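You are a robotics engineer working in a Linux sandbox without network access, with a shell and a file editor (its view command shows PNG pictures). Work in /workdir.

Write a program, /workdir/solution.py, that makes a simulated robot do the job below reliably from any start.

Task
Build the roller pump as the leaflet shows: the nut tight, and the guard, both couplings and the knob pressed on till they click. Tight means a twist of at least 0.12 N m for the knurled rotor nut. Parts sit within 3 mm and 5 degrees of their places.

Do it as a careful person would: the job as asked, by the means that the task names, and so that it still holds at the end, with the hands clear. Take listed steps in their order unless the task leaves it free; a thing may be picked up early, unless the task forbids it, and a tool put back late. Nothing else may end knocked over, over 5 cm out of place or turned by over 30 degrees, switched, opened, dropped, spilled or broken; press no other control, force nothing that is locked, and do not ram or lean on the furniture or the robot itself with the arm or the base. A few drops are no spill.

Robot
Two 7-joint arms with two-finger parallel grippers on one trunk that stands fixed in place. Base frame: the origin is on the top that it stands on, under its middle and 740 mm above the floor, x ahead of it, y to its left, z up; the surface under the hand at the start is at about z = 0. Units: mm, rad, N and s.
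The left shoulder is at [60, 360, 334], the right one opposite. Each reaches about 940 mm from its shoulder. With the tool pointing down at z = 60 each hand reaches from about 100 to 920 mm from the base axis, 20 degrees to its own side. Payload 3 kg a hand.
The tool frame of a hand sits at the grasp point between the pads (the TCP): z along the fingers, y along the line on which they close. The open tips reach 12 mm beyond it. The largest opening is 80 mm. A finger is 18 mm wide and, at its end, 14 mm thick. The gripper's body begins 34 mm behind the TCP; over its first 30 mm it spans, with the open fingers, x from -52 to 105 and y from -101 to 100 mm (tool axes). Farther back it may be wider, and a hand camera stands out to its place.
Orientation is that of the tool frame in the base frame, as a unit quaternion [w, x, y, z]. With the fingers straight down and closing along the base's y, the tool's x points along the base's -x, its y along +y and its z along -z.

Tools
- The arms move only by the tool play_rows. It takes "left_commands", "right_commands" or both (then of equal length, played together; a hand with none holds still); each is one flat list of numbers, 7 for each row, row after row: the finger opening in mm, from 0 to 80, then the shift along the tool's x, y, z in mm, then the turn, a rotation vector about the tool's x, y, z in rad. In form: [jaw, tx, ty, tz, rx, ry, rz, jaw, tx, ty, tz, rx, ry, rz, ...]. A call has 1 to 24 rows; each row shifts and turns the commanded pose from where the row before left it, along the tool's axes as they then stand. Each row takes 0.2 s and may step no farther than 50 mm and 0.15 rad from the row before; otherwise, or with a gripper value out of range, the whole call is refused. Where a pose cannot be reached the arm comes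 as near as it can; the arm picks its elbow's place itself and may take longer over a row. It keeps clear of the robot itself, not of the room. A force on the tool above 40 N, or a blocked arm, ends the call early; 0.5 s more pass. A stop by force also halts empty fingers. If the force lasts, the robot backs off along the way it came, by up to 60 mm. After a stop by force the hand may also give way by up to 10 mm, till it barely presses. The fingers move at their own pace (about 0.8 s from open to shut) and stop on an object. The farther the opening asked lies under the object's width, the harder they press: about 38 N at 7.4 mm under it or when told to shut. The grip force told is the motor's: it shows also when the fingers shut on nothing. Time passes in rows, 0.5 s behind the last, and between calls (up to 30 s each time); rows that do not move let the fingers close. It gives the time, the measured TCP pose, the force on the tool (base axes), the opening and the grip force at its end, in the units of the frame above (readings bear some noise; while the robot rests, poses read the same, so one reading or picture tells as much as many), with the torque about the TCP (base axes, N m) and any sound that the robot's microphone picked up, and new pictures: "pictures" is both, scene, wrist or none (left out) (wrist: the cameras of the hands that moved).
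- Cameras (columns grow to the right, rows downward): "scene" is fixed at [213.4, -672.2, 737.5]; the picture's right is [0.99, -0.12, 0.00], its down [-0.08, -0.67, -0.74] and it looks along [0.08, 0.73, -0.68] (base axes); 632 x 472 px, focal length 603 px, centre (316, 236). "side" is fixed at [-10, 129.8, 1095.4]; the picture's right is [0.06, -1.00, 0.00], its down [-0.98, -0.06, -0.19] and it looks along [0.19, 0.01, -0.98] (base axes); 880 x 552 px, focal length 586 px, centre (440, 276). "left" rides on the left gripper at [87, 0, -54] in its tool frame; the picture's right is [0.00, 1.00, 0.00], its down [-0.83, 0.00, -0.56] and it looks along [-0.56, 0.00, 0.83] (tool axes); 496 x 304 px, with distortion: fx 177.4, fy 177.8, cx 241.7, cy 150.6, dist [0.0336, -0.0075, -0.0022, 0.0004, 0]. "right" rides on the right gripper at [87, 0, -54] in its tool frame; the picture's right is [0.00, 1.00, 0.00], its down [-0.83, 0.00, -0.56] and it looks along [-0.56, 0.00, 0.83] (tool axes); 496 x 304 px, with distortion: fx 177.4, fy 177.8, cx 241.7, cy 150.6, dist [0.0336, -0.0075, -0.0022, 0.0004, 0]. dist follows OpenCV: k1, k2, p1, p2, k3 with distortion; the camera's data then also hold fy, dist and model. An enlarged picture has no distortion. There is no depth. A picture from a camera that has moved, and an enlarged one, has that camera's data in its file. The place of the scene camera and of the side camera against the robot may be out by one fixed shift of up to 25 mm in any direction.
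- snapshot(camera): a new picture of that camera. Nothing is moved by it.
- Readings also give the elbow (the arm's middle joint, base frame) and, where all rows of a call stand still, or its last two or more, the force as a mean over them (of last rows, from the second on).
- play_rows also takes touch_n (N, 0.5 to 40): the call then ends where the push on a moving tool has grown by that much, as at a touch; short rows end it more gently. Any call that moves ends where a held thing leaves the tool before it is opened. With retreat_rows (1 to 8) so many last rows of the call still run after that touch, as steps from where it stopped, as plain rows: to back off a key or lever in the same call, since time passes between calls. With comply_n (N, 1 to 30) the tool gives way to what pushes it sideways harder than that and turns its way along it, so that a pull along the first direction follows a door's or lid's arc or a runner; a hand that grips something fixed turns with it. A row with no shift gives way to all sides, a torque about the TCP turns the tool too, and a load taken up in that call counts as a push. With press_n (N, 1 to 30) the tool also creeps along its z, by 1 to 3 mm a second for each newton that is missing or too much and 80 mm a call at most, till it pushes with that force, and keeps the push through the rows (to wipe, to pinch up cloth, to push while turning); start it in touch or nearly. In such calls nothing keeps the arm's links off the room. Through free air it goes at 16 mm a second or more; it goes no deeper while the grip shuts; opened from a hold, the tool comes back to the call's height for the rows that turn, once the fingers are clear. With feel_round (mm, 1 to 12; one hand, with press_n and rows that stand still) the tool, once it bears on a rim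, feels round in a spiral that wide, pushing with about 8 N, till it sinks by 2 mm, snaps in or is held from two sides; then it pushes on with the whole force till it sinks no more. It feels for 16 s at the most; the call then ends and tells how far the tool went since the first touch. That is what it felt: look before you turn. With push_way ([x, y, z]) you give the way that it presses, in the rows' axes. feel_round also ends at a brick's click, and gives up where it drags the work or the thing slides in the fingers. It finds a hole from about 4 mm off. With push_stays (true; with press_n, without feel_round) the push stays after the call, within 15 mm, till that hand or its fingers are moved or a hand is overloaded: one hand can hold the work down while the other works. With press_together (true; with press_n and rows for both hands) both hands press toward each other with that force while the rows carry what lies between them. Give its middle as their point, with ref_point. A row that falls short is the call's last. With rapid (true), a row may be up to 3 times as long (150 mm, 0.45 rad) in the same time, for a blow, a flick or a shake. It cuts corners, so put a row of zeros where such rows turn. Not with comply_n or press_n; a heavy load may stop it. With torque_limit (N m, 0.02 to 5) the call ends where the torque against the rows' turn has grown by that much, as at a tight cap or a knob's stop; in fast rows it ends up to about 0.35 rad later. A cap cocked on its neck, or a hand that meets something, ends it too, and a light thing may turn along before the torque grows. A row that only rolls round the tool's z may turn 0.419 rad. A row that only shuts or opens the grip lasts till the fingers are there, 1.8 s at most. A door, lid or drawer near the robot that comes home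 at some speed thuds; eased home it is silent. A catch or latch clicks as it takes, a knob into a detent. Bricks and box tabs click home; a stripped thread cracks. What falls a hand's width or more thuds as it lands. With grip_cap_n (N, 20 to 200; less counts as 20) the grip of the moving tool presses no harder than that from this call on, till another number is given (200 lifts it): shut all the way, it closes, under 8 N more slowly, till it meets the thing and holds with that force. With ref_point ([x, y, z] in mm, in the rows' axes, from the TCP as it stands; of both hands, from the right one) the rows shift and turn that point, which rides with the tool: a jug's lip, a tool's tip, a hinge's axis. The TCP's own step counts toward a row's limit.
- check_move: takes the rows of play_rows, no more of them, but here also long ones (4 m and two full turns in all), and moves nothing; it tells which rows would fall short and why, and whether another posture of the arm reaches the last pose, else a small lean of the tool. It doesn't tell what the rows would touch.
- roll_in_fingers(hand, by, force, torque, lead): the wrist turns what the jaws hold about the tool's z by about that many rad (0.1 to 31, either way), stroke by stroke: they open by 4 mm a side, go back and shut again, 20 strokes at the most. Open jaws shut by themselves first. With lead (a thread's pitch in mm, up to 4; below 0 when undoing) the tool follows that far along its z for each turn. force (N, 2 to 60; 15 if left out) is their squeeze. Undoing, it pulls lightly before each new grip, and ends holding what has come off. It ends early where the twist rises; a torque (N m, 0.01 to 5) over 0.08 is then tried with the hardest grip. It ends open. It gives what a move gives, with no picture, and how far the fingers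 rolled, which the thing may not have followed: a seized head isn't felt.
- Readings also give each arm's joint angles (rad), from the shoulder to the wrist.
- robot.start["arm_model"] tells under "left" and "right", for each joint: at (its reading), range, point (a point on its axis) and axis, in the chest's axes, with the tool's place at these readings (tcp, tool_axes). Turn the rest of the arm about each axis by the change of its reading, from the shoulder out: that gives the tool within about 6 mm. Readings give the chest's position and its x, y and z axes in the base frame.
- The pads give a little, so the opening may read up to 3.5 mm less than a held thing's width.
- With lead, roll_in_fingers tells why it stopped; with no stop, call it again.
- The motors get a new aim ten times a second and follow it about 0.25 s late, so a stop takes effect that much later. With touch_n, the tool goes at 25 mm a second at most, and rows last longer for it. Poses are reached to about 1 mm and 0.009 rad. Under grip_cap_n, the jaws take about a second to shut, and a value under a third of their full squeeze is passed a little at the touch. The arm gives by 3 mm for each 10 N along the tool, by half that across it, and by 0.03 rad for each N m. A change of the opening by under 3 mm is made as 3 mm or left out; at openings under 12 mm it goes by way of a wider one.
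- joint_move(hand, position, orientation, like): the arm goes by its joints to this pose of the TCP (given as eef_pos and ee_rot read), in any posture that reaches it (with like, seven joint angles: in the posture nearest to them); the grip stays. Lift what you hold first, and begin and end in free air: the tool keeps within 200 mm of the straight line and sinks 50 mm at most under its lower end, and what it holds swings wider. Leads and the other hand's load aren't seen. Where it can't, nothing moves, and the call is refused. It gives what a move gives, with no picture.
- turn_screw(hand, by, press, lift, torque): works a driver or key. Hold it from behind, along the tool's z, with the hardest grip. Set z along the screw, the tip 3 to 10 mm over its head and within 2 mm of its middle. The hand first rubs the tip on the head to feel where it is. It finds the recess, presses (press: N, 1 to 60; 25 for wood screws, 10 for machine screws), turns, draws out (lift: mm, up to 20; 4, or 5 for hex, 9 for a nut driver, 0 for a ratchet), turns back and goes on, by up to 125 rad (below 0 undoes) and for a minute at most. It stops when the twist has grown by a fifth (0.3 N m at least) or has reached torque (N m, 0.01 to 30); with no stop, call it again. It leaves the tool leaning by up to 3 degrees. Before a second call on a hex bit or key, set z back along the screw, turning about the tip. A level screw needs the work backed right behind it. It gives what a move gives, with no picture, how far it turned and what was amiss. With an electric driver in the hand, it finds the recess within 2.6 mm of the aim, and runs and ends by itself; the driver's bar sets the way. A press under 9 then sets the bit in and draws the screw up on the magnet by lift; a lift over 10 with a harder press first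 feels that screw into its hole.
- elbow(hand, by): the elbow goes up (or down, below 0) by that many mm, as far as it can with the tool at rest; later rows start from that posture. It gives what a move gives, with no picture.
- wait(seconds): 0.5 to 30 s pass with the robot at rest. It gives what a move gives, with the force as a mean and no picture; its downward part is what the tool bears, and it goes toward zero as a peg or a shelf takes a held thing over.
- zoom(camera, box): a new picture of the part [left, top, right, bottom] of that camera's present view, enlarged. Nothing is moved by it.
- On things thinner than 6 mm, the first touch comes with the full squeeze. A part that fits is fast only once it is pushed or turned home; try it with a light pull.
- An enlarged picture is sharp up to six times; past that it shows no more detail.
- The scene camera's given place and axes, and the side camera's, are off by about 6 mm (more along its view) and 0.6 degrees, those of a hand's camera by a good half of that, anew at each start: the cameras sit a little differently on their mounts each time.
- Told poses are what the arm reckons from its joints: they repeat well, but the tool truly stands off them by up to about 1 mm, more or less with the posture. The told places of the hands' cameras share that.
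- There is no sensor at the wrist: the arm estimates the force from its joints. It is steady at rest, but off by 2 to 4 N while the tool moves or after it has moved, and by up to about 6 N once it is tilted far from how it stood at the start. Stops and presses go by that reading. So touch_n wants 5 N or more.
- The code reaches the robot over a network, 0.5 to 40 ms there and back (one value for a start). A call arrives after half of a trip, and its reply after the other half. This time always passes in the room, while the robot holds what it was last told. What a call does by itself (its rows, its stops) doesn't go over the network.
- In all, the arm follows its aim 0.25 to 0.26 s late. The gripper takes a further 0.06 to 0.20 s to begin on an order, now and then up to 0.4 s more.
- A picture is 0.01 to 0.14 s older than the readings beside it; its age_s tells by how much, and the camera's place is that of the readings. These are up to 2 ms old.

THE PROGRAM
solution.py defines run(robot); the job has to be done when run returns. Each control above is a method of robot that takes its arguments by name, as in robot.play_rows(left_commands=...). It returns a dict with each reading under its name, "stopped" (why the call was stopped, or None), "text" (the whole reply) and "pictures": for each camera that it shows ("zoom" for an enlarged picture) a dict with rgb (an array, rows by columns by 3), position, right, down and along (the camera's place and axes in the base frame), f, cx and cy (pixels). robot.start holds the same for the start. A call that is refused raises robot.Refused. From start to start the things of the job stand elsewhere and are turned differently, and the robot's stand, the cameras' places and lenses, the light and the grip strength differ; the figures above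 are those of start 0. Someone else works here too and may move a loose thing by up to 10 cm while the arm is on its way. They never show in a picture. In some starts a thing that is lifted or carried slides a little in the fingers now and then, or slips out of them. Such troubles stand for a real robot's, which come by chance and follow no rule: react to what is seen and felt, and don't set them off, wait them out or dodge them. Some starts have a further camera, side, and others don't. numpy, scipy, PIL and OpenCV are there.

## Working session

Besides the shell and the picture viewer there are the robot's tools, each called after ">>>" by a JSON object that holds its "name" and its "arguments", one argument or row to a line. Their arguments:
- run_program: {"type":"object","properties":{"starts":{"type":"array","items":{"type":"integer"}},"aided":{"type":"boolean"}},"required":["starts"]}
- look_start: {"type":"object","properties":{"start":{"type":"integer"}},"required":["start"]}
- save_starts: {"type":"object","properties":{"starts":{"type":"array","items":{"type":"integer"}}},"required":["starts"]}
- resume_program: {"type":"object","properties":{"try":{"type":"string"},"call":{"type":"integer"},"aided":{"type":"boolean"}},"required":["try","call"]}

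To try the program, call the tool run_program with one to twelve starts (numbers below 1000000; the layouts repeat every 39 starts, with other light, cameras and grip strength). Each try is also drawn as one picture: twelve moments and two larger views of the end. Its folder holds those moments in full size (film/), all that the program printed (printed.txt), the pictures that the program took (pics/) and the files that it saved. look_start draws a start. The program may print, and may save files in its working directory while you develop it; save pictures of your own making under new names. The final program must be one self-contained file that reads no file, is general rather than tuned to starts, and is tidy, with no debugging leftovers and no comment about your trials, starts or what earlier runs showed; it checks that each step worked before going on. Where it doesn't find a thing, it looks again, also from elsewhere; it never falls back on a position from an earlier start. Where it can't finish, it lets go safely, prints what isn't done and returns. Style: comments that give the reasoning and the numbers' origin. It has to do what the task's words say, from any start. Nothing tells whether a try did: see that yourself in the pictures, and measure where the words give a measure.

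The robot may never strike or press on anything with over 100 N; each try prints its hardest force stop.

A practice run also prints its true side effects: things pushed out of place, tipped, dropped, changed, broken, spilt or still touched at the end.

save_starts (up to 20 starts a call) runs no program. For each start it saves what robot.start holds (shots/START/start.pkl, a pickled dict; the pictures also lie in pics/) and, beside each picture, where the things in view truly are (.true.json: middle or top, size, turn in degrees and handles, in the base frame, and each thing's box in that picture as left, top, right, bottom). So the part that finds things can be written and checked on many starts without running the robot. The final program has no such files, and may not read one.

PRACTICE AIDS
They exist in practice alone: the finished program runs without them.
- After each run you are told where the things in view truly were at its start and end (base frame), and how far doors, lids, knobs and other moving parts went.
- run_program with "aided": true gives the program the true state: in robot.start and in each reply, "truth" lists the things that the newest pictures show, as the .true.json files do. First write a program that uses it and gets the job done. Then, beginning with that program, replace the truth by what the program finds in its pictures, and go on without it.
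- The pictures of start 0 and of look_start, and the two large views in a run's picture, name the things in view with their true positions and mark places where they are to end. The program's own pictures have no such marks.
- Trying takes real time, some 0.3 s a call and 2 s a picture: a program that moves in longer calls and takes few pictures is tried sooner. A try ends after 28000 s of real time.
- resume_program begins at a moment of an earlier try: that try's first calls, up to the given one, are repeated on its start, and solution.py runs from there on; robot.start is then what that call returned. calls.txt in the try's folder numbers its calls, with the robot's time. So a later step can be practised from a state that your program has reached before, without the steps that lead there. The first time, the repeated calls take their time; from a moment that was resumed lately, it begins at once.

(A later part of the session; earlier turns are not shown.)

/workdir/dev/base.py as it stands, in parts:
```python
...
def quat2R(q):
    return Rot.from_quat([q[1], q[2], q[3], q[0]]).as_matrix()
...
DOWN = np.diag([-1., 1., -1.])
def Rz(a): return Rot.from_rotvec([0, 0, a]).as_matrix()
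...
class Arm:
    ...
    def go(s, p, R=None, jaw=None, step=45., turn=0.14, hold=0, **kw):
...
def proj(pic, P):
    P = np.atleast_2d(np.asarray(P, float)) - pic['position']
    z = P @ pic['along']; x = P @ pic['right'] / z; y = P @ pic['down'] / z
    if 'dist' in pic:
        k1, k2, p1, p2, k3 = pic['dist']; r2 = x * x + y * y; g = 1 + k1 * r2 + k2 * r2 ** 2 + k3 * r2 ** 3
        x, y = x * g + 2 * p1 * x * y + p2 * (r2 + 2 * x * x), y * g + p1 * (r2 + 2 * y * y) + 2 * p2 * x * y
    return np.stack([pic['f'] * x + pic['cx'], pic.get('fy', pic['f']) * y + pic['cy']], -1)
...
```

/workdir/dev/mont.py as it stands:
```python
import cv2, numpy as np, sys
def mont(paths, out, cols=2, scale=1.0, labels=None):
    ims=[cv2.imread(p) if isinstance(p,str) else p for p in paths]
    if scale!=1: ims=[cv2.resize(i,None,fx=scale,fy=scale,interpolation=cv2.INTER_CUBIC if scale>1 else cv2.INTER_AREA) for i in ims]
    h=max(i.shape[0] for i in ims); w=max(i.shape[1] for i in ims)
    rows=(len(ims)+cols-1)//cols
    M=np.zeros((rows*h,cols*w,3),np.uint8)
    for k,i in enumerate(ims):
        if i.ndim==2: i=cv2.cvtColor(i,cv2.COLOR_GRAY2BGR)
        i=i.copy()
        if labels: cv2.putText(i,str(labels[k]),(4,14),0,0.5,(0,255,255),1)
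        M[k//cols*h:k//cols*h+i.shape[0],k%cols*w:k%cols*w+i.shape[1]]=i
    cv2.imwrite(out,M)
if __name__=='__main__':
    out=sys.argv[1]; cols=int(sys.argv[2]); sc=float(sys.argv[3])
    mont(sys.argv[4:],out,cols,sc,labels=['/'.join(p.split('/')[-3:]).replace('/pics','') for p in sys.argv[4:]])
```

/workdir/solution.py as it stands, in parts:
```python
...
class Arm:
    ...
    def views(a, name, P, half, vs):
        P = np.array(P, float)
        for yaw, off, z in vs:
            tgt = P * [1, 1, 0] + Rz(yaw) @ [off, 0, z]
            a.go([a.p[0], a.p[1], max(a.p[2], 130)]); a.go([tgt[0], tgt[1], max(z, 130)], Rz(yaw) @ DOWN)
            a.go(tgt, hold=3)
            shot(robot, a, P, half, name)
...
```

View /workdir/view/a.png

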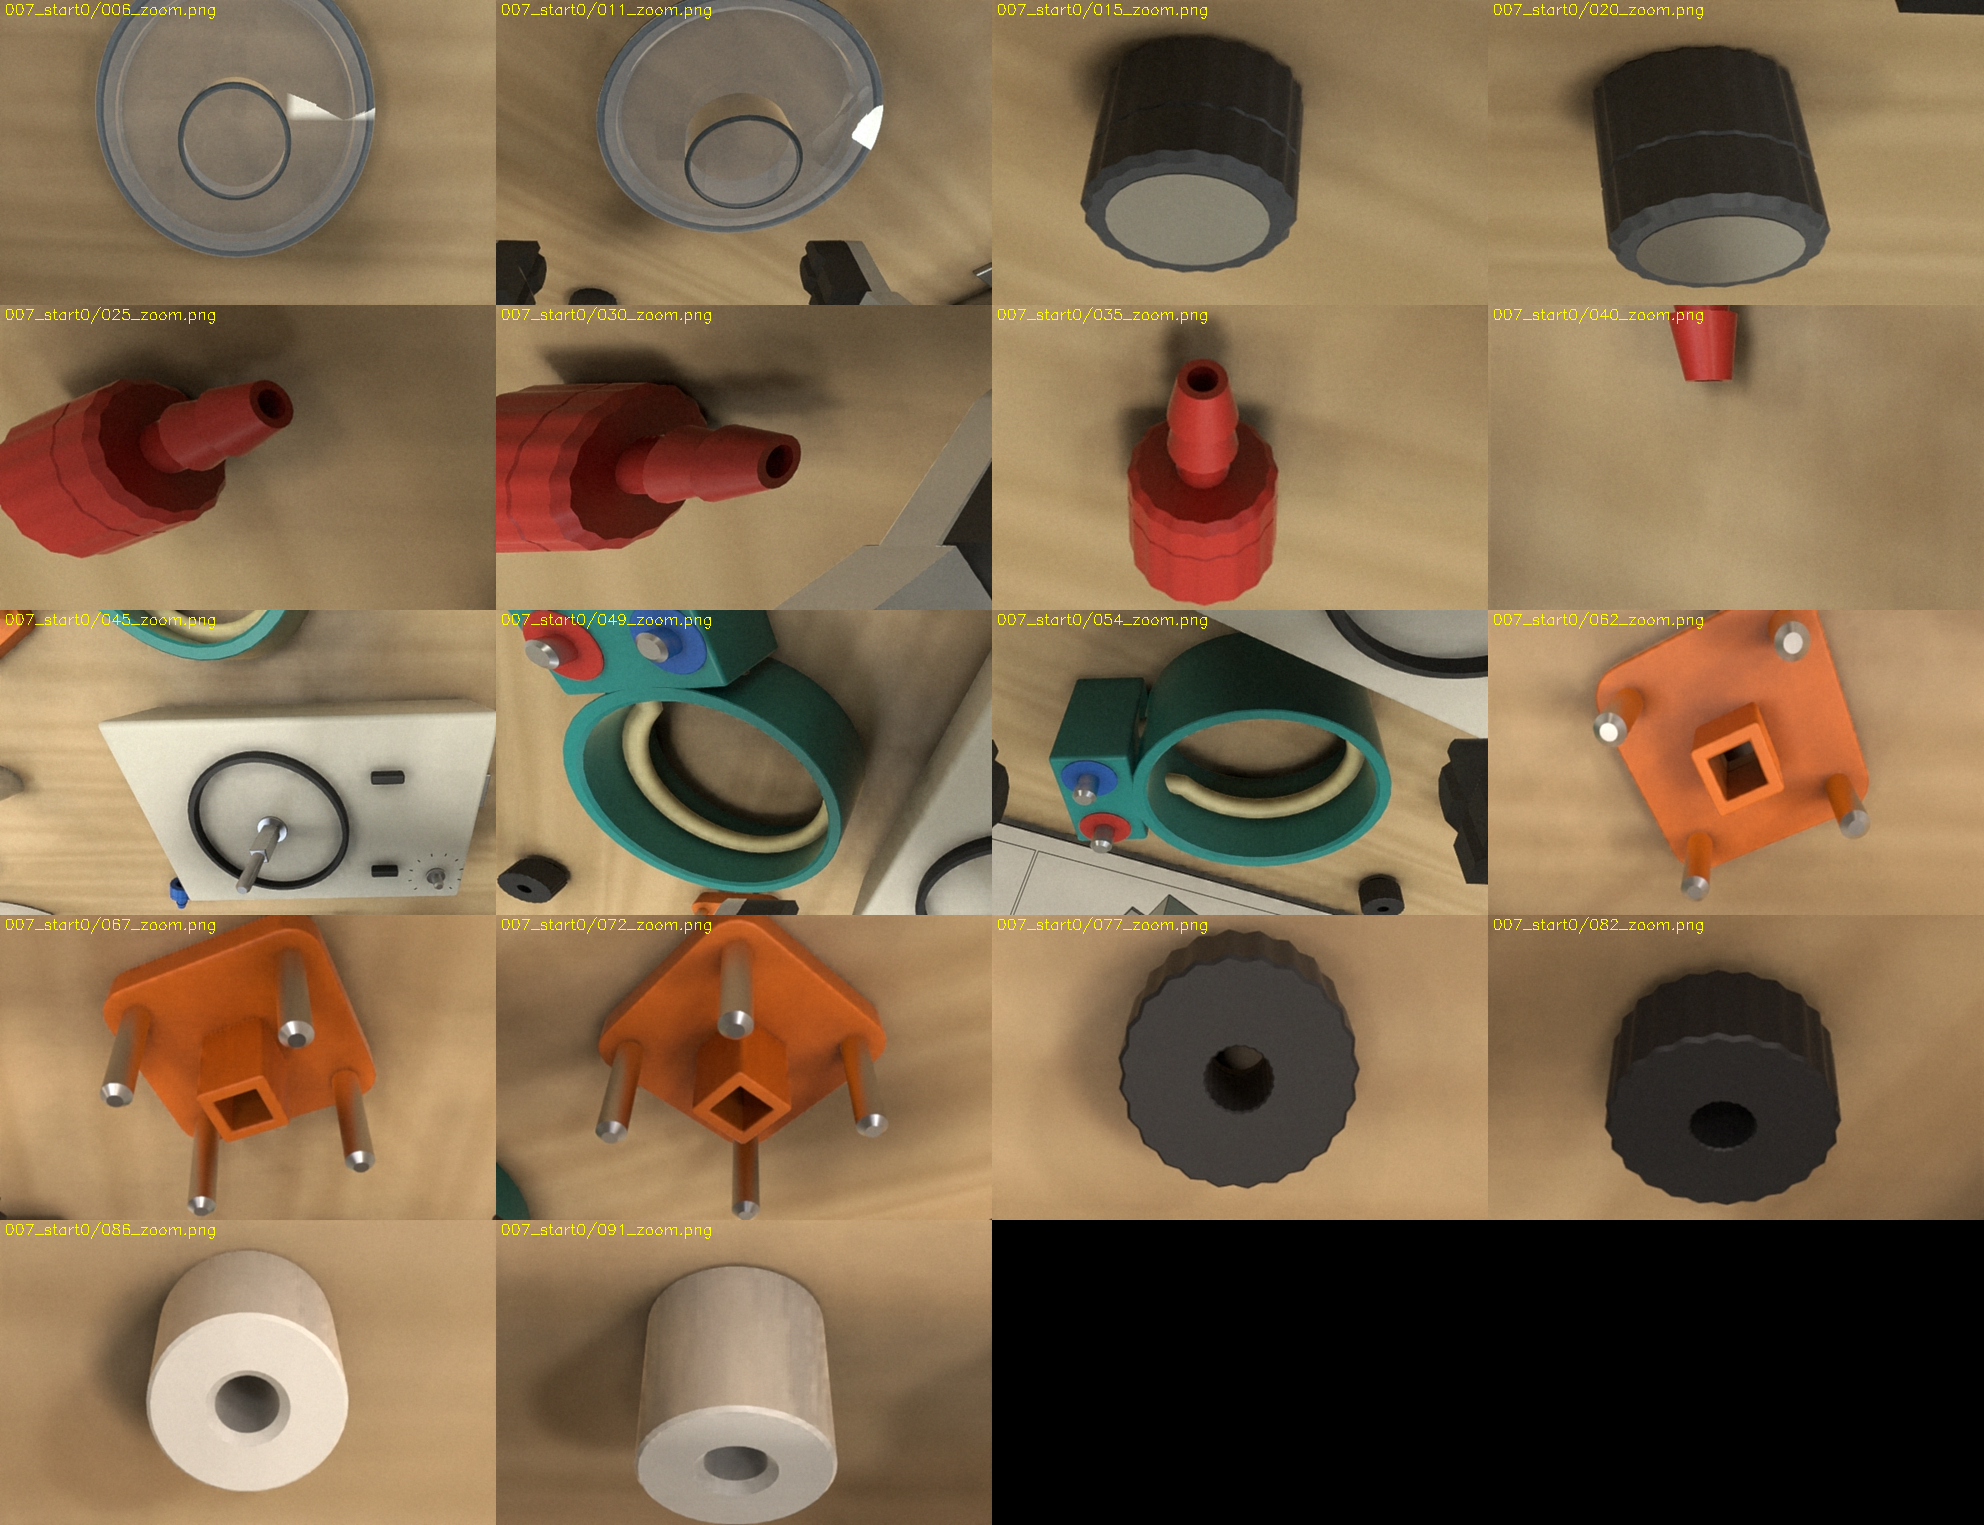

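```bash
mkdir -p /workdir/src; cd /workdir; cat > src/10_geometry.py <<'E'
# ---------------------------------------------------------------------------------------------
# Poses: 4 x 4 matrices, lengths in mm
# ---------------------------------------------------------------------------------------------

UP = np.array([0.0, 0.0, 1.0])


def pose(position=(0, 0, 0), axes=None):
    matrix = np.eye(4)
    matrix[:3, 3] = position
    if axes is not None:
        matrix[:3, :3] = axes
    return matrix


def shift(x=0.0, y=0.0, z=0.0):
    return pose((x, y, z))


def turn(x=0.0, y=0.0, z=0.0):
    """A pure turn, given as a rotation vector."""
    return pose(axes=cv2.Rodrigues(np.array([x, y, z], float))[0])


def inverse(matrix):
    return pose(-matrix[:3, :3].T @ matrix[:3, 3], matrix[:3, :3].T)


def apply(matrix, points):
    return np.asarray(points, float) @ matrix[:3, :3].T + matrix[:3, 3]


def rotation_vector(matrix):
    return Rotation.from_matrix(matrix[:3, :3]).as_rotvec()


def heading(matrix):
    """The direction of a pose's x axis, seen from above."""
    return np.arctan2(matrix[1, 0], matrix[0, 0])


def lean(matrix):
    """How far a pose's z axis is from pointing up."""
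    return np.arccos(np.clip(matrix[2, 2], -1, 1))


def wrap(angle, period=2 * np.pi):
    return (angle + period / 2) % period - period / 2


def upright(x, y, z=0.0, yaw=0.0):
    return shift(x, y, z) @ turn(z=yaw)


def moved(matrix, step):
    """The pose after a step (shift, rotation vector) along its own axes."""
    return matrix @ shift(*step[:3]) @ turn(*step[3:])


def norm(vector):
    return np.linalg.norm(vector, axis=-1)


E
cat > src/20_shapes.py <<'E'
# ---------------------------------------------------------------------------------------------
# Shapes: every solid is a profile swept round a point (a turned part) or round a rectangle
# ---------------------------------------------------------------------------------------------

class Solid:
    """A profile of (distance from the core, height) corners, swept round the core rectangle.

    The profile runs anticlockwise: out along the bottom, up the outside, in along the top and,
    if it is hollow, down the bore. `lines` are the corners that show as a line even where
    they are not on the outline. A solid that isn't `drawn` only hides what is behind it.
    """

    def __init__(self, profile, at=(0, 0), core=(0, 0), lines=(), drawn=True, opaque=True):
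        self.profile = np.array(profile, float)
        self.at, self.core = np.array(at, float), np.array(core, float)
        self.lines, self.drawn, self.opaque = lines, drawn, opaque
        step = np.roll(self.profile, -1, 0) - self.profile
        self.normals = np.stack([step[:, 1], -step[:, 0]], 1) / norm(step)[:, None]
        self.radius = self.profile[:, 0].max()
        self.low, self.high = self.profile[:, 1].min(), self.profile[:, 1].max()
        # The section as a 0.1 mm grid, worn down by 0.2 mm so that no edge hides itself.
        cells = np.round((self.profile - [0, self.low]) * 10 + 4).astype(np.int32)
        cells[cells[:, 0] == 4, 0] = 0
        self.section = np.zeros(cells.max(0)[::-1] + 5, np.uint8)
        cv2.fillPoly(self.section, [cells], 1)
        self.section = cv2.erode(self.section, np.ones((5, 5), np.uint8)).astype(bool)

    def outward(self, points):
        """Level distance of points from the core."""
        return norm(np.maximum(np.abs(points[..., :2] - self.at) - self.core, 0))

    def distance(self, points):
        """Distance of points from the solid's hull; 0 or less inside."""
        beside = self.outward(points) - self.radius
        over = np.maximum(points[..., 2] - self.high, self.low - points[..., 2])
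        outside = np.hypot(np.maximum(beside, 0), np.maximum(over, 0))
        return outside + np.minimum(np.maximum(beside, over), 0)

    def hides(self, points, eye):
        """Which of the points lie behind this solid, seen from the eye."""
        ray = eye - points
        ray[np.abs(ray) < 1e-9] = 1e-9
        low = np.append(self.at - self.core - self.radius, self.low)
        high = np.append(self.at + self.core + self.radius, self.high)
        first, second = (low - points) / ray, (high - points) / ray
        enter = np.maximum(np.minimum(first, second).max(1), 0)
        leave = np.minimum(np.maximum(first, second).min(1), 1)
        hidden = enter < leave
        if hidden.any():
            along = np.linspace(enter[hidden], leave[hidden], 40).T[..., None]
            probes = points[hidden, None] + along * ray[hidden, None]
            rows = np.clip((probes[..., 2] - self.low) * 10 + 4.5, 0, len(self.section) - 1)
            columns = np.minimum(self.outward(probes) * 10 + 4.5, self.section.shape[1] - 1)
            hidden[hidden] = self.section[rows.astype(int), columns.astype(int)].any(1)
        return hidden

    def rim(self, distance, spacing):
        """Points and outward directions round the core, at that distance from it."""
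        count = max(2 if self.core.any() else 4, int(distance * np.pi / 2 / spacing + 0.5))
        angle = (np.arange(4 * count) + 0.5) * np.pi / 2 / count
        out = [np.stack([np.cos(angle), np.sin(angle)], 1)]
        feet = [np.sign(out[0]) * self.core]
        for axis in (0, 1):
            count = int(2 * self.core[axis] / spacing)
            for side in (-1, 1):
                foot, way = np.zeros((count, 2)), np.zeros((count, 2))
                foot[:, axis] = ((np.arange(count) + 0.5) * 2 / max(count, 1) - 1) * self.core[axis]
                foot[:, 1 - axis], way[:, 1 - axis] = side * self.core[1 - axis], side
                feet.append(foot)
                out.append(way)
        out = np.vstack(out)
        return self.at + np.vstack(feet) + distance * out, out

    def edges(self, eye, spacing):
        """Points and tangents of the lines that the eye would see, if nothing were in the way."""
        def facing(points, out, normal):
            ray = eye - points
            return normal[0] * (ray[:, :2] * out).sum(1) + normal[1] * ray[:, 2] > 0

        found = []
        angle = (np.arange(120) + 0.5) * np.pi / 60
        around = np.stack([np.cos(angle), np.sin(angle)], 1)
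        feet = self.at + np.sign(around) * self.core
        for i, (distance, height) in enumerate(self.profile):
            before, after = self.normals[i - 1], self.normals[i]
            if distance > 0:
                level, out = self.rim(distance, spacing)
                points = np.column_stack([level, np.full(len(level), height)])
                one, other = facing(points, out, before), facing(points, out, after)
                convex = before[0] * after[1] - before[1] * after[0] > 0
                keep = one | other if i in self.lines else (one != other) & convex
                tangents = np.column_stack([-out[:, 1], out[:, 0], np.zeros(len(out))])
                found.append((points[keep], tangents[keep], i, out[keep]))  #DEV found.append((points[keep], tangents[keep]))
            end = self.profile[(i + 1) % len(self.profile)]
            count = int((end[1] - height) / spacing)
            if after[0] > 0 and count > 0:
                starts = np.column_stack([feet + distance * around, np.full(120, height)])
                ends = np.column_stack([feet + end[0] * around, np.full(120, end[1])])
                seen = facing(starts, around, after)
                for k in np.flatnonzero(seen != np.roll(seen, 1)):
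                    way = ends[k] - starts[k]
                    points = starts[k] + np.outer((np.arange(count) + 0.5) / count, way)
                    found.append((points, np.tile(way / norm(way), (count, 1)), i + 0.5, np.tile(around[k], (count, 1))))  #DEV found.append((points, np.tile(way / norm(way), (count, 1))))
        return found


def post(radius, low, high, bevel=0.0, **options):
    """A solid cylinder, or with `core` a box, with a bevel round its top."""
    top = [(radius, high - bevel), (radius - bevel, high)] if bevel else [(radius, high)]
    return Solid([(0, low), (radius, low), *top, (0, high)], **options)


def block(half_x, half_y, low, high, corner=0.5, **options):
    return post(corner, low, high, core=(half_x - corner, half_y - corner), **options)


def mark(radius, height, **options):
    """A line on a level face: the rim of a hole or of a patch of colour."""
    profile = [(0, height - 0.2), (radius - 0.2, height - 0.2), (radius, height), (0, height)]
    return Solid(profile, lines=(2,), opaque=False, **options)


def hidden_by(scene, points, eye):
    """Which of the points (base frame) a scene, a list of (solids, pose), hides from the eye."""
    hidden = np.zeros(len(points), bool)
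    for solids, place in scene:
        back = inverse(place)
        local, local_eye = apply(back, points), apply(back, eye)
        for solid in solids:
            if solid.opaque:
                hidden |= solid.hides(local, local_eye)
    return hidden


E
cat > dev/fitdev.py <<'E'
"""Offline bundle adjustment with shape parameters free (dev only)."""
import numpy as np, cv2, json, pickle, sys, glob, os
from scipy.spatial.transform import Rotation
np.set_printoptions(precision=3,suppress=True,linewidth=200)
for f in ['10_geometry','20_shapes']: exec(open(f'/workdir/src/{f}.py').read())
sys.path.insert(0,'/workdir/dev')
from mont import mont
def ortho(M):
    u,s,v=np.linalg.svd(M); return u@v
class V:
    def __init__(s,pic,told=None):
        s.rgb=pic['rgb']; s.f=pic['f']; s.c=np.array([pic['cx'],pic['cy']])
        s.told=pose(pic['position'],ortho(np.array([pic['right'],pic['down'],pic['along']]).T)) if told is None else told
        lab=cv2.cvtColor(s.rgb.astype(np.float32)/255,cv2.COLOR_RGB2Lab)*np.float32([1,1.5,1.5])
        s.img=cv2.GaussianBlur(lab,(0,0),0.8); s.mount=np.eye(4); s.extra=[]
    @property
    def pose(s): return s.told@s.mount
    def project(s,P):
        q=apply(inverse(s.pose),P); return q[...,:2]/q[...,2:]*s.f+s.c+PIX
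PIX=-0.5
def loadpic(png):
    j=json.load(open(png[:-4]+'.json')); j={k:(np.array(v) if isinstance(v,list) else v) for k,v in j.items()}
    j['rgb']=cv2.imread(png)[:,:,::-1].copy(); return j
def edgepts(v,solids,place,scene=(),px=6):
    eye=v.pose[:3,3]; le=apply(inverse(place),eye); sp=px*max(norm(le-[0,0,solids[0].high]),50)/v.f
    P=[];T=[];I=[];O=[]
    for k,s in enumerate(solids):
        if not s.drawn: continue
        for p,t,i,o in s.edges(le,sp):
            P.append(p);T.append(t);I.append(np.tile([k,i],(len(p),1)));O.append(o)
    P=apply(place,np.vstack(P));T=np.vstack(T)@place[:3,:3].T;I=np.vstack(I);O=np.vstack(O)
    uv=v.project(P); H,W=v.rgb.shape[:2]
    ok=(uv>3).all(1)&(uv<[W-4,H-4]).all(1)&(apply(inverse(v.pose),P)[:,2]>10)
    ok[ok]=~hidden_by([(solids,place),*scene,*v.extra],P[ok],eye)
    return P[ok],T[ok],I[ok],O[ok]
def search(v,P,T,rng):
    uv=v.project(P); t=v.project(P+0.1*T)-uv; t/=norm(t)[:,None]+1e-9; n=np.stack([-t[:,1],t[:,0]],1)
    s=np.arange(-rng-1,rng+1.01,0.5); prof=0
    for o in (-1.5,0,1.5):
        q=(uv[:,None]+s[None,:,None]*n[:,None]+o*t[:,None]).astype(np.float32)
        prof=prof+cv2.remap(v.img,q[...,0],q[...,1],cv2.INTER_LINEAR,borderMode=cv2.BORDER_REPLICATE)/3
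    g=norm(prof[:,2:]-prof[:,:-2]); s=s[1:-1]
    peak=(g[:,1:-1]>=g[:,:-2])&(g[:,1:-1]>g[:,2:])
    sc=np.where(peak,np.sqrt(g[:,1:-1])*np.exp(-0.5*(s[1:-1]/(rng*0.8))**2),0); k=sc.argmax(1)+1; r=np.arange(len(P))
    a,b,c=g[r,k-1],g[r,k],g[r,k+1]; off=s[k]+0.25*(a-c)/np.minimum(a-2*b+c,-1e-6)
    b=np.where(sc.max(1)>0,b,0); off=np.clip(off,-rng,rng)
    q=apply(inverse(v.pose),P); gc=np.column_stack([n,-(n*q[:,:2]).sum(1)/q[:,2]])*v.f/q[:,2:]
    return off,b,gc,q,uv,n
def bundle(make,params,free,views,place,sig,msig=None,ranges=(12,8,5,3,2,2,2),scene=(),verbose=True,priors=None):
    """make(params)->solids; free: names; sig: prior sigma of place steps; msig: prior sigma of mount steps"""
    params=dict(params); tot=np.zeros(12+len(free))
    sg=np.r_[sig,np.zeros(6) if msig is None else msig,[3.0]*len(free)]
    for rng in ranges:
        solids=make(params); A=[];B=[];Wt=[];per=[]
        ds=[]
        for nme in free:
            p2=dict(params); p2[nme]+=0.01; s2=make(p2)
            ds.append([((b.profile-a.profile)/0.01,(b.at-a.at)/0.01,(b.core-a.core)/0.01) for a,b in zip(solids,s2)])
        for v in views:
            P,T,I,O=edgepts(v,solids,place,scene)
            if len(P)==0: per.append((0,0,0)); continue
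            off,b,gc,q,uv,n=search(v,P,T,rng)
            gl=gc@v.pose[:3,:3].T@place[:3,:3]; Pl=apply(inverse(place),P)
            J=[gl,np.cross(Pl,gl),-gc,-np.cross(q,gc)]
            for d in ds:
                col=np.zeros(len(P))
                for k,(dp,da,dc) in enumerate(d):
                    m=I[:,0]==k
                    if not m.any(): continue
                    i=I[m,1]; dd=(dp[np.floor(i).astype(int)]+dp[np.ceil(i).astype(int)%len(dp)])/2
                    rel=Pl[m,:2]-solids[k].at
                    dxy=O[m]*dd[:,:1]+da+np.sign(rel)*dc*(np.abs(O[m])>1e-6)
                    col[m]=(gl[m,:2]*dxy).sum(1)+gl[m,2]*dd[:,1]
                J.append(col[:,None])
            w=np.clip(b/3,0,1)**2
            A.append(np.hstack(J));B.append(off);Wt.append(w); per.append((len(P),np.sqrt(np.average(np.minimum(off**2,4),weights=w+1e-9)),np.mean((abs(off)<1)&(b>1.5))))
        A=np.vstack(A);B=np.concatenate(B);Wt=np.concatenate(Wt); m=sg>0; x=np.zeros(len(sg))
        for it in range(6):
            r=B-A@x; w=Wt/(1+(r/(0.25*rng))**2)**2 if it else Wt/(1+(r/(0.6*rng))**2)
            H=(A[:,m].T*w)@A[:,m]+np.diag(1/sg[m]**2); x[m]=np.linalg.solve(H,(A[:,m].T*w)@B-tot[m]/sg[m]**2)
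        tot+=x; place=moved(place,x[:6])
        if msig is not None:
            M=moved(views[0].mount,x[6:12])
            for v in views: v.mount=M
        for nme,d in zip(free,x[12:]): params[nme]+=d
    sd=np.zeros(len(sg)); sd[m]=np.sqrt(np.diag(np.linalg.inv(H)))
    if verbose:
        print('place',place[:3,3],'yaw',np.degrees(heading(place)).round(2),'lean',np.degrees(lean(place)).round(2),'mount',views[0].mount[:3,3],np.degrees(rotation_vector(views[0].mount)))
        print({k:(round(float(params[k]),2),round(float(s),2)) for k,s in zip(free,sd[12:])}); print(' '.join(f'{n}:{a:.2f}/{b:.2f}' for n,a,b in per))
    return params,place
def overlay(v,solids,place,scene=(),scale=1):
    P,T,I,O=edgepts(v,solids,place,scene,px=5); im=v.rgb[:,:,::-1].copy()
    if scale!=1: im=cv2.resize(im,None,fx=scale,fy=scale,interpolation=cv2.INTER_CUBIC)
    for u in (v.project(P)+0.5)*scale-0.5: cv2.circle(im,tuple(np.round(u*16).astype(int)),12,(0,255,0),-1,cv2.LINE_AA,4)
    return im
E
cat > dev/ba1.py <<'E'
exec(open('/workdir/dev/fitdev.py').read())
from base import quat2R
L=[e for e in pickle.load(open('runs/006_start0/log.pkl','rb')) if e['tag'] in('ring','stud')]
def make(p):
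    return [Solid([(p['ri'],0),(p['ro'],0),(p['ro'],p['h']-0.6),(p['ro']-0.6,p['h']),(p['ri']+0.6,p['h']),(p['ri'],p['h']-0.6)]),
      block(p['la'],p['lb'],0,p['lh'],corner=1,at=(p['lx'],p['ly'])),block(p['la'],p['lb'],0,p['lh'],corner=1,at=(p['lx'],-p['ly'])),
      post(p['sr'],p['qh'],p['sh'],bevel=1.2),block(p['q'],p['q'],1.5,p['qh'])]
p0=dict(ri=38,ro=42,h=5,la=8,lb=2,lh=6,lx=62,ly=28,sr=3,sh=50,qh=26,q=4)
NOM=pose([86.8,0,-53.6],np.array([[0,1,0],[-0.8268,0,-0.5625],[-0.5625,0,0.8268]]).T)
for mode in ('cam','tool'):
    vs=[V(e['pic'],None if mode=='cam' else pose(e['read']['right_eef_pos'],quat2R(e['read']['right_ee_rot']))@NOM) for e in L]
    pl=upright(227,73,40,-np.pi/2)
    p,pl=bundle(lambda p:make(p)[:1],p0,['ri','ro'],vs[::2],pl,[5,5,5,0,0,0],[3,3,3,.006,.006,.006],ranges=(25,20,15,10,8,5,3,2))
    for v in vs: v.mount=vs[0].mount
    p,pl=bundle(make,p,list(p0),vs,pl,[5,5,5,0.01,0.01,0.1],[3,3,3,.006,.006,.006],ranges=(15,10,8,5,3,2,2,2))
    for v in vs[::2]:
        _,q=bundle(make,p,[],[v],pl,[3,3,3,0,0,0.01],verbose=False,ranges=(5,3,2)); print(q[:3,3]-pl[:3,3],end=' ')
    print()
mont([overlay(v,make(p),pl) for v in vs[2::4]],'view/a.png',3)
E
python3 dev/ba1.py
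```

```text
place [225.355  70.977  45.885] yaw -90.0 lean 0.0 mount [3.23  1.368 6.035] [-0.165  0.409 -0.198]
{'ri': (38.45, 0.02), 'ro': (42.01, 0.02)}
239:0.46/1.00 295:0.71/0.84 183:0.28/1.00 237:0.45/0.97 241:0.23/1.00 292:0.71/0.85 251:0.38/1.00 258:0.44/1.00 288:0.55/0.85 284:0.22/1.00 275:0.26/1.00 283:0.60/0.79
place [225.334  70.991  46.204] yaw -89.84 lean 0.32 mount [3.448 1.795 6.004] [-0.035  0.343 -0.295]
{'ri': (38.38, 0.01), 'ro': (41.99, 0.01), 'h': (4.93, 0.04), 'la': (7.81, 0.05), 'lb': (2.31, 0.04), 'lh': (5.98, 0.11), 'lx': (62.02, 0.06), 'ly': (29.07, 0.04), 'sr': (3.01, 0.01), 'sh': (48.21, 0.08), 'qh': (24.77, 0.08), 'q': (3.9, 0.01)}
360:0.60/0.91 365:0.81/0.68 410:0.64/0.81 372:0.57/0.87 285:0.56/0.89 309:0.71/0.79 326:0.57/0.90 364:0.61/0.91 324:0.39/0.94 372:0.47/0.92 365:0.86/0.82 378:0.89/0.60 346:0.39/0.98 372:0.43/0.96 388:0.55/0.95 396:0.80/0.78 410:0.64/0.87 405:0.47/0.91 426:0.36/0.98 362:0.45/0.96 358:0.48/0.93 373:0.53/0.91 357:0.64/0.79 372:0.77/0.81
[-0.131  0.084  0.317] [0.033 0.021 0.039] [-0.09  -0.074  0.391] [-0.2   -0.058  0.002] [ 0.003  0.007 -0.117] [-0.254 -0.057 -0.08 ] [-0.118  0.007 -0.123] [-0.042  0.161 -0.161] [ 0.013  0.035 -0.09 ] [-0.019 -0.059  0.085] [ 0.047  0.06  -0.216] [0.112 0.101 0.03 ] 
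place [225.033  72.049  46.15 ] yaw -90.0 lean 0.0 mount [3.418 1.406 6.069] [-0.25   0.252  0.073]
{'ri': (38.44, 0.02), 'ro': (42.02, 0.02)}
237:0.25/1.00 295:0.57/0.84 184:0.25/1.00 237:0.84/0.77 242:0.60/0.97 291:0.64/0.85 252:0.51/0.98 258:0.54/0.97 288:0.65/0.85 284:0.29/1.00 276:0.22/1.00 282:0.80/0.76
place [225.1    72.054  46.14 ] yaw -90.33 lean 0.18 mount [3.716 1.226 6.285] [-0.305  0.142  0.086]
{'ri': (38.4, 0.01), 'ro': (41.98, 0.01), 'h': (4.99, 0.04), 'la': (7.69, 0.06), 'lb': (2.34, 0.05), 'lh': (6.28, 0.12), 'lx': (62.03, 0.06), 'ly': (29.07, 0.04), 'sr': (2.95, 0.01), 'sh': (48.28, 0.08), 'qh': (25.02, 0.08), 'q': (3.92, 0.01)}
359:0.58/0.89 368:0.50/0.89 409:0.65/0.82 377:0.53/0.86 286:0.41/0.96 308:0.42/0.93 326:0.72/0.82 365:0.90/0.68 324:0.95/0.56 372:1.18/0.46 364:0.70/0.84 380:0.47/0.90 349:0.38/0.97 373:0.45/0.97 383:0.86/0.73 396:0.85/0.67 410:0.64/0.79 406:0.66/0.82 426:0.35/0.98 363:0.39/0.99 358:0.32/0.97 372:0.41/0.95 357:0.78/0.77 374:0.48/0.94
[ 0.054  0.107 -0.03 ] [-0.3    0.021  0.205] [ 0.016 -0.025 -0.156] [ 0.046 -0.238  0.122] [-0.328 -0.026  0.104] [-0.035  0.033 -0.139] [ 0.061  0.043 -0.036] [-0.303 -0.141  0.025] [-0.075  0.003  0.014] [ 0.048 -0.037  0.125] [0.03  0.026 0.012] [-0.089 -0.286  0.079] 
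```

View /workdir/view/a.png

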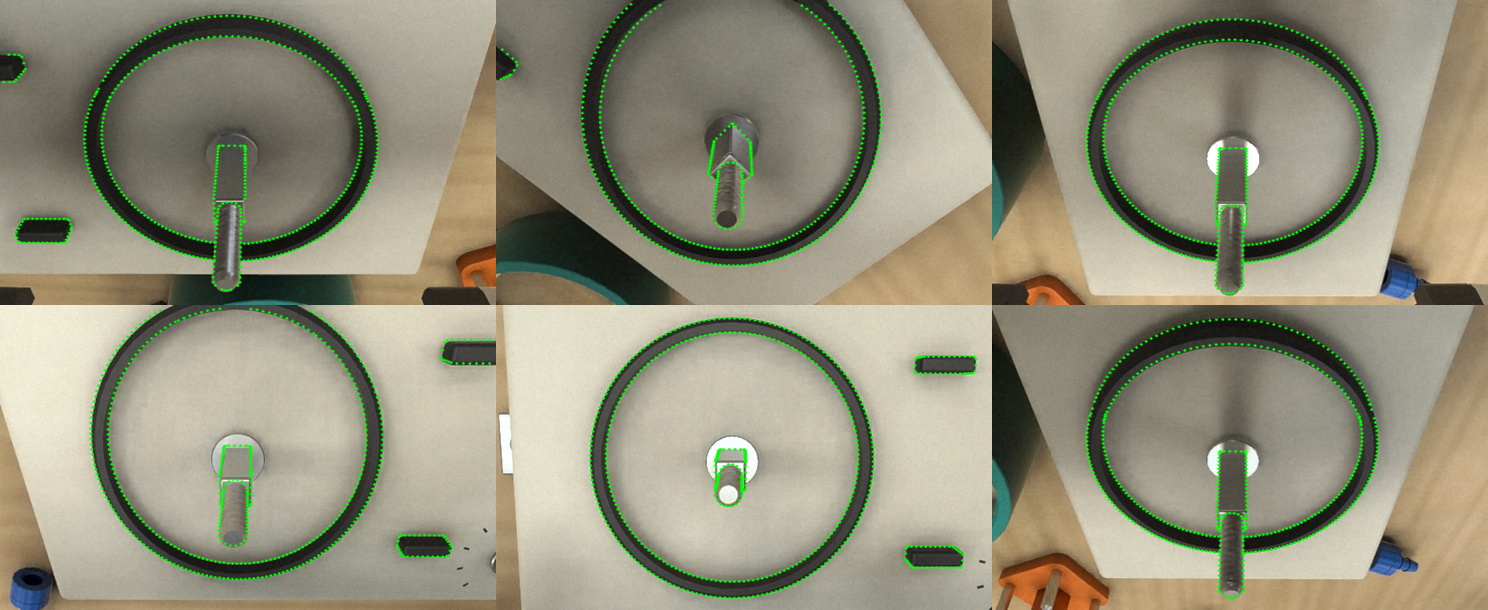

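```bash
cd /workdir
cat dev/base.py > solution.py; cat >> solution.py <<'E'

def brief(o, side='right'):
    return {k: v for k, v in o.items() if k not in ('pictures', 'text') and not k.startswith('left') and not k.startswith('chest')}
def run(robot):
    r = Arm(robot, 'right'); l = Arm(robot, 'left')
    def chk(a, pts):
        p0, R0 = a.p.copy(), a.R.copy(); rows = []
        for p, R in pts:
            p = np.array(p, float)
            rows += [80, *(R0.T @ (p - p0)), *Rot.from_matrix(R0.T @ R).as_rotvec()]; p0, R0 = p, R
        t = time.time(); o = robot.check_move(**{a.side + '_commands': [float(v) for v in rows]}); print('CHK', pts[-1][0], round(time.time() - t, 2), o)
    chk(r, [([400, -100, 200], DOWN), ([400, -100, 20], DOWN)])
    chk(r, [([400, -100, 200], Rz(-1.5) @ DOWN), ([400, -100, 20], Rz(-1.5) @ DOWN)])
    chk(r, [([91, 52, 200], Rz(1.57) @ DOWN), ([91, 52, 200], Rz(3.14) @ DOWN), ([91, 52, 14], Rz(3.14) @ DOWN)])
    chk(r, [([40, 0, 200], DOWN), ([40, 0, 14], DOWN)])
    chk(l, [([193, 341, 200], DOWN), ([193, 341, 14], DOWN)])
    r.go([400, -300, 200], DOWN); o = r.go([400, -300, 40], DOWN, jaw=0); print(brief(o))
    for d in [(0,0,0),(0.3,0,0),(0.3,0,0),(0.3,0,0),(-0.3,0,0),(-0.3,0,0),(0,0.5,0),(0,0.5,0),(0,-0.5,0),(0,-0.5,0),(0,0,-.5),(0,0,-.5),(0,0,1),(5,0,0),(-5,0,0),(0,5,0),(0,-5,0),(0,0,0)]:
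        o = r.go(r.p + d, pictures='none'); print(d, np.round(np.array(o['right_eef_pos']) - r.p, 2), o['right_ee_rot'], o['right_force'], o['clock'])
    o = robot.play_rows(right_commands=[0, 0, 0, 40, 0, 0, 0], touch_n=6, pictures='none'); print(brief(o))
    o = robot.play_rows(right_commands=[0, 0, 0, 0, 0, 0, 0] * 3, pictures='none'); print(brief(o))
    o = robot.play_rows(right_commands=[0, 0, 0, 0, 0, 0, 0] * 10, press_n=20, pictures='none'); print(brief(o))
    o = robot.play_rows(right_commands=[0, 0, 0, 0, 0, 0, 0] * 3, pictures='none'); print(brief(o))
    o = robot.play_rows(right_commands=[0, 0, 0, -10, 0, 0, 0], pictures='none'); print(brief(o))
    o = robot.play_rows(right_commands=[0, 0, 0, 0, 0, 0, 0] * 3, press_n=15, feel_round=2, pictures='none'); print(brief(o))
    o = robot.play_rows(right_commands=[0, 0, 0, -10, 0, 0, 0], pictures='none'); print(brief(o))
E
```

```text
(no output)
```

>>> {"name": "run_program", "arguments": {
  "starts": [0]
}}

```text
start 0: the program ran to its end; ended at 27 s after 32 calls; force stops 2, the hardest at 40 N; side effects: none; picture: runs/008_start0/film.png
truly, at the start (base frame, mm): pump rotor middle [331.0, 211.0, 16.0], turned 114.0 degrees; nylon roller middle [493.0, 401.0, 9.0], turned 140.0 degrees; nylon roller middle [240.0, 258.0, 9.0], turned 47.0 degrees; nylon roller middle [91.0, 52.0, 9.0], turned -134.0 degrees; nylon roller middle [289.0, 275.0, 9.0], turned 88.0 degrees; rotor plate middle [193.0, 341.0, 4.0], turned -87.0 degrees; hose cassette middle [357.0, 73.0, 25.0], turned -58.0 degrees; knurled rotor nut middle [438.0, 219.0, 7.0], turned -84.0 degrees; rotor guard middle [249.0, -219.0, 12.0], turned 166.0 degrees; inlet coupling middle [140.0, 176.0, 9.0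], turned 157.0 degrees; outlet coupling middle [304.0, -74.0, 9.0], turned -158.0 degrees; speed knob middle [382.0, -204.0, 9.0], turned 48.0 degrees; pump leaflet middle [573.0, 34.0, 133.0], turned -89.0 degrees; thumb nut middle [310.0, 555.0, 9.0], turned 90.0 degrees; reading knob middle [385.0, 640.0, 9.0], turned 90.0 degrees; thumb nut middle [310.0, 620.0, 9.0], turned 90.0 degrees
truly, at the end (base frame, mm): pump rotor middle [331.0, 211.0, 16.0], turned 114.0 degrees; nylon roller middle [493.0, 401.0, 9.0], turned 140.0 degrees; nylon roller middle [240.0, 258.0, 9.0], turned 47.0 degrees; nylon roller middle [91.0, 52.0, 9.0], turned -134.0 degrees; nylon roller middle [289.0, 275.0, 9.0], turned 88.0 degrees; rotor plate middle [193.0, 341.0, 4.0], turned -87.0 degrees; hose cassette middle [357.0, 73.0, 25.0], turned -58.0 degrees; knurled rotor nut middle [438.0, 219.0, 7.0], turned -84.0 degrees; rotor guard middle [249.0, -219.0, 12.0], turned 166.0 degrees; inlet coupling middle [140.0, 176.0, 9.0], turned 157.0 degrees; outlet coupling middle [304.0, -74.0, 9.0], turned -158.0 degrees; speed knob middle [382.0, -204.0, 9.0], turned 48.0 degrees; pump leaflet middle [573.0, 34.0, 133.0], turned -89.0 degrees; thumb nut middle [310.0, 555.0, 9.0], turned 90.0 degrees; reading knob middle [385.0, 640.0, 9.0], turned 90.0 degrees; thumb nut middle [310.0, 620.0, 9.0], turned 90.0 degrees
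.82, 0.236, -0.019, -0.005], 'right_elbow': [237.9, -318.9, 605.1], "right joints allow a turn about the tool's z of": [2.793, -4.712], 'stops so far': '1, the hardest at 40 N'}
{'stopped': None, 'clock': 22.9, 'right_eef_pos': [399.3, -300.3, 12.2], 'right_ee_rot': [0.0, -0.001, 1.0, 0.0], 'right_force': [-6.8, -2.1, 20.2], 'right_mean force': [-6.85, -2.2, 20.25], 'right_moment': [0.16, -0.02, 0.03], 'right_gripper_width': 0.0, 'right_finger_force': 0.0, 'right_joint angles': [0.218, 0.339, 0.014, 2.82, 0.236, -0.019, -0.005], 'right_elbow': [237.9, -318.9, 605.1], "right joints allow a turn about the tool's z of": [2.793, -4.712], 'stops so far': '1, the hardest at 40 N'}
{'stopped': None, 'clock': 23.6, 'right_eef_pos': [399.5, -300.5, 15.2], 'right_ee_rot': [0.0, -0.001, 1.0, 0.0], 'right_force': [-1.7, 0.4, -2.2], 'right_moment': [0.0, -0.22, -0.09], 'right_gripper_width': 0.0, 'right_finger_force': 0.1, 'right_joint angles': [0.227, 0.326, 0.007, 2.824, 0.236, -0.009, -0.003], 'right_elbow': [235.0, -319.1, 607.1], "right joints allow a turn about the tool's z of": [2.793, -4.712], 'stops so far': '1, the hardest at 40 N'}
{'stopped': 'stopped in row 3 (right hand): the force on the tool passed its limit at 40 N (the readings are from after the stop); the commanded pose is now the measured one', 'clock': 26.1, 'right_eef_pos': [400.5, -301.6, 12.4], 'right_ee_rot': [0.0, -0.001, 1.0, 0.0], 'right_force': [-1.1, 0.2, 0.3], 'right_mean force': [-2.83, -1.4, 6.85], 'right_moment': [-0.06, -0.03, -0.03], 'right_gripper_width': 0.0, 'right_finger_force': 0.0, 'right_joint angles': [0.218, 0.339, 0.01, 2.819, 0.234, -0.016, -0.007], 'right_elbow': [238.0, -319.9, 604.9], "right joints allow a turn about the tool's z of": [2.793, -4.712], 'the right tool went since the first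 touch': [1.1, -1.0, 0.0], 'stops so far': '2, the hardest at 40 N', 'stopped in row 3 (right hand)': 'the force on the tool passed its limit at 40 N (the readings are from after the stop); the commanded pose is now the measured one'}
{'stopped': None, 'clock': 26.8, 'right_eef_pos': [399.7, -300.4, 22.1], 'right_ee_rot': [0.0, 0.0, 1.0, 0.0], 'right_force': [-0.7, -0.4, -1.6], 'right_moment': [0.06, -0.02, -0.08], 'right_gripper_width': 0.0, 'right_finger_force': 0.0, 'right_joint angles': [0.243, 0.297, -0.009, 2.833, 0.232, 0.012, 0.0], 'right_elbow': [226.1, -319.9, 612.0], "right joints allow a turn about the tool's z of": [2.793, -4.712], 'stops so far': '2, the hardest at 40 N'}
```

```bash
cd /workdir; d=$(ls -d runs/* | tail -1); head -c 7500 $d/printed.txt | cut -c1-900 | head -26
```

```text
CHK [400, -100, 20] 0.1 {'stopped': None, 'text': 'every row is in reach', 'every row is in reach': '', 'pictures': {}}
CHK [400, -100, 20] 0.08 {'stopped': None, 'text': 'every row is in reach', 'every row is in reach': '', 'pictures': {}}
CHK [91, 52, 14] 0.51 {'stopped': None, 'text': 'every row is in reach', 'every row is in reach': '', 'pictures': {}}
CHK [40, 0, 14] 0.5 {'stopped': None, 'text': "right hand would fall short: row 1, 2 (row 1: the arm would meet the robot's body; short by 51.0 mm and 0.0 rad; no clear posture reaches the last pose from here)", 'right hand would fall short': "row 1, 2 (row 1: the arm would meet the robot's body; short by 51.0 mm and 0.0 rad; no clear posture reaches the last pose from here)", 'pictures': {}}
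CHK [193, 341, 14] 0.21 {'stopped': None, 'text': "left hand would fall short: row 1, 2 (row 1: the arm would meet the robot's body; short by 113.0 mm and 0.0 rad; no clear posture reaches the last pose from here)", 'left hand would fall short': "row 1, 2 (row 1: the arm would meet the robot's body; short by 113.0 mm and 0.0 rad; no clear posture reaches the last pose from here)", 'pictures': {}}
{'stopped': None, 'clock': 3.4, 'right_eef_pos': [399.1, -299.9, 40.1], 'right_ee_rot': [-0.002, -0.001, 1.0, 0.0], 'right_force': [-0.5, -2.2, -2.3], 'right_moment': [0.22, -0.09, 0.09], 'right_gripper_width': 0.0, 'right_finger_force': 29.9, 'right_joint angles': [0.295, 0.22, -0.066, 2.852, 0.211, 0.075, 0.019], 'right_elbow': [204.0, -321.9, 625.0], "right joints allow a turn about the tool's z of": [2.793, -4.712]}
(0, 0, 0) [-0.8  0.2  0.4] [0.0, -0.001, 1.0, 0.0] [-0.5, -2.1, -2.4] 4.1
(0.3, 0, 0) [-0.1  0.1  0.4] [0.0, -0.001, 1.0, 0.0] [-1.9, -2.1, -2.0] 4.8
(0.3, 0, 0) [-0.4  0.1  0.4] [0.0, -0.001, 1.0, 0.0] [-1.9, -2.2, -2.1] 5.5
(0.3, 0, 0) [-0.7  0.1  0.4] [0.0, -0.001, 1.0, 0.0] [-1.8, -2.1, -2.1] 6.2
(-0.3, 0, 0) [-0.4  0.1  0.4] [0.0, -0.001, 1.0, 0.0] [-1.8, -2.1, -2.1] 6.9
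(-0.3, 0, 0) [-0.1  0.1  0.4] [0.0, -0.001, 1.0, 0.0] [-1.9, -2.1, -2.0] 7.6
(0, 0.5, 0) [-0.1 -0.4  0.4] [0.0, -0.001, 1.0, 0.0] [-1.8, -2.1, -2.1] 8.3
(0, 0.5, 0) [-0.1  0.   0.4] [0.0, -0.001, 1.0, 0.0] [-2.1, -1.2, -1.4] 9.1
(0, -0.5, 0) [-0.1 -0.5  0.3] [0.0, -0.001, 1.0, 0.0] [-2.6, -0.7, -1.4] 9.8
(0, -0.5, 0) [-0.1  0.   0.4] [0.0, -0.001, 1.0, 0.0] [-2.6, -0.8, -1.2] 10.5
(0, 0, -0.5) [-0.1  0.   0.8] [0.0, -0.001, 1.0, 0.0] [-2.5, -0.8, -1.3] 11.2
(0, 0, -0.5) [-0.1  0.1  0.2] [0.0, -0.001, 1.0, 0.0] [-1.6, 0.0, -1.1] 11.9
(0, 0, 1) [-0.2  0.   0.4] [0.0, -0.001, 1.0, 0.0] [-0.3, -0.4, -0.7] 12.6
(5, 0, 0) [-0.4 -0.6  0.2] [0.0, 0.0, 1.0, 0.0] [-2.1, -0.6, -1.1] 13.4
(-5, 0, 0) [-0.3  0.3  0.2] [0.0, -0.001, 1.0, 0.0] [0.4, -0.3, -1.4] 14.1
(0, 5, 0) [-0.5 -0.2 -0.1] [0.0, 0.0, 1.0, 0.0] [-0.2, 1.5, -1.9] 14.8
(0, -5, 0) [-0.3 -0.2  0.7] [0.0, -0.001, 1.0, 0.0] [-0.2, 2.1, -3.3] 15.5
(0, 0, 0) [-0.5 -0.2  0.5] [0.0, -0.001, 1.0, 0.0] [-0.1, 2.4, -3.3] 16.2
{'stopped': 'stopped in row 1 (right hand): the force on the tool passed its limit at 40 N (the readings are from after the stop); the commanded pose is now the measured one', 'clock': 18.2, 'right_eef_pos': [399.2, -300.3, 12.3], 'right_ee_rot': [0.0, -0.001, 1.0, 0.0], 'right_force': [-1.3, -1.8, -1.7], 'right_moment': [0.26, -0.13, -0.02], 'right_gripper_width': 0.0, 'right_finger_force': 0.1, 'right_joint angles': [0.22, 0.337, 0.012, 2.82, 0.236, -0.017, -0.005], 'right_elbow': [237.9, -318.9, 605.1], "right joints allow a turn about the tool's z of": [2.793, -4.712], 'stops so far': '1, the hardest at 40 N', 'stopped in row 1 (right hand)': 'the force on the tool passed its limit at 40 N (the readings are from after the stop); the commanded pose is now the measured one'}
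{'stopped': None, 'clock': 19.3, 'right_eef_pos': [399.3, -300.4, 12.2], 'right_ee_rot': [0.0, -0.001, 1.0, 0.0], 'right_force': [-1.4, -1.5, -1.0], 'right_mean force': [-1.51, -1.44, -0.79], 'right_moment': [0.2, -0.13, 0.01], 'right_gripper_width': 0.0, 'right_finger_force': 0.2, 'right_joint angles': [0.22, 0.339, 0.012, 2.82, 0.236, -0.017, -0.005], 'right_elbow': [237.9, -318.9, 605.1], "right joints allow a turn about the tool's z of": [2.793, -4.712], 'stops so far': '1, the hardest at 40 N'}
```

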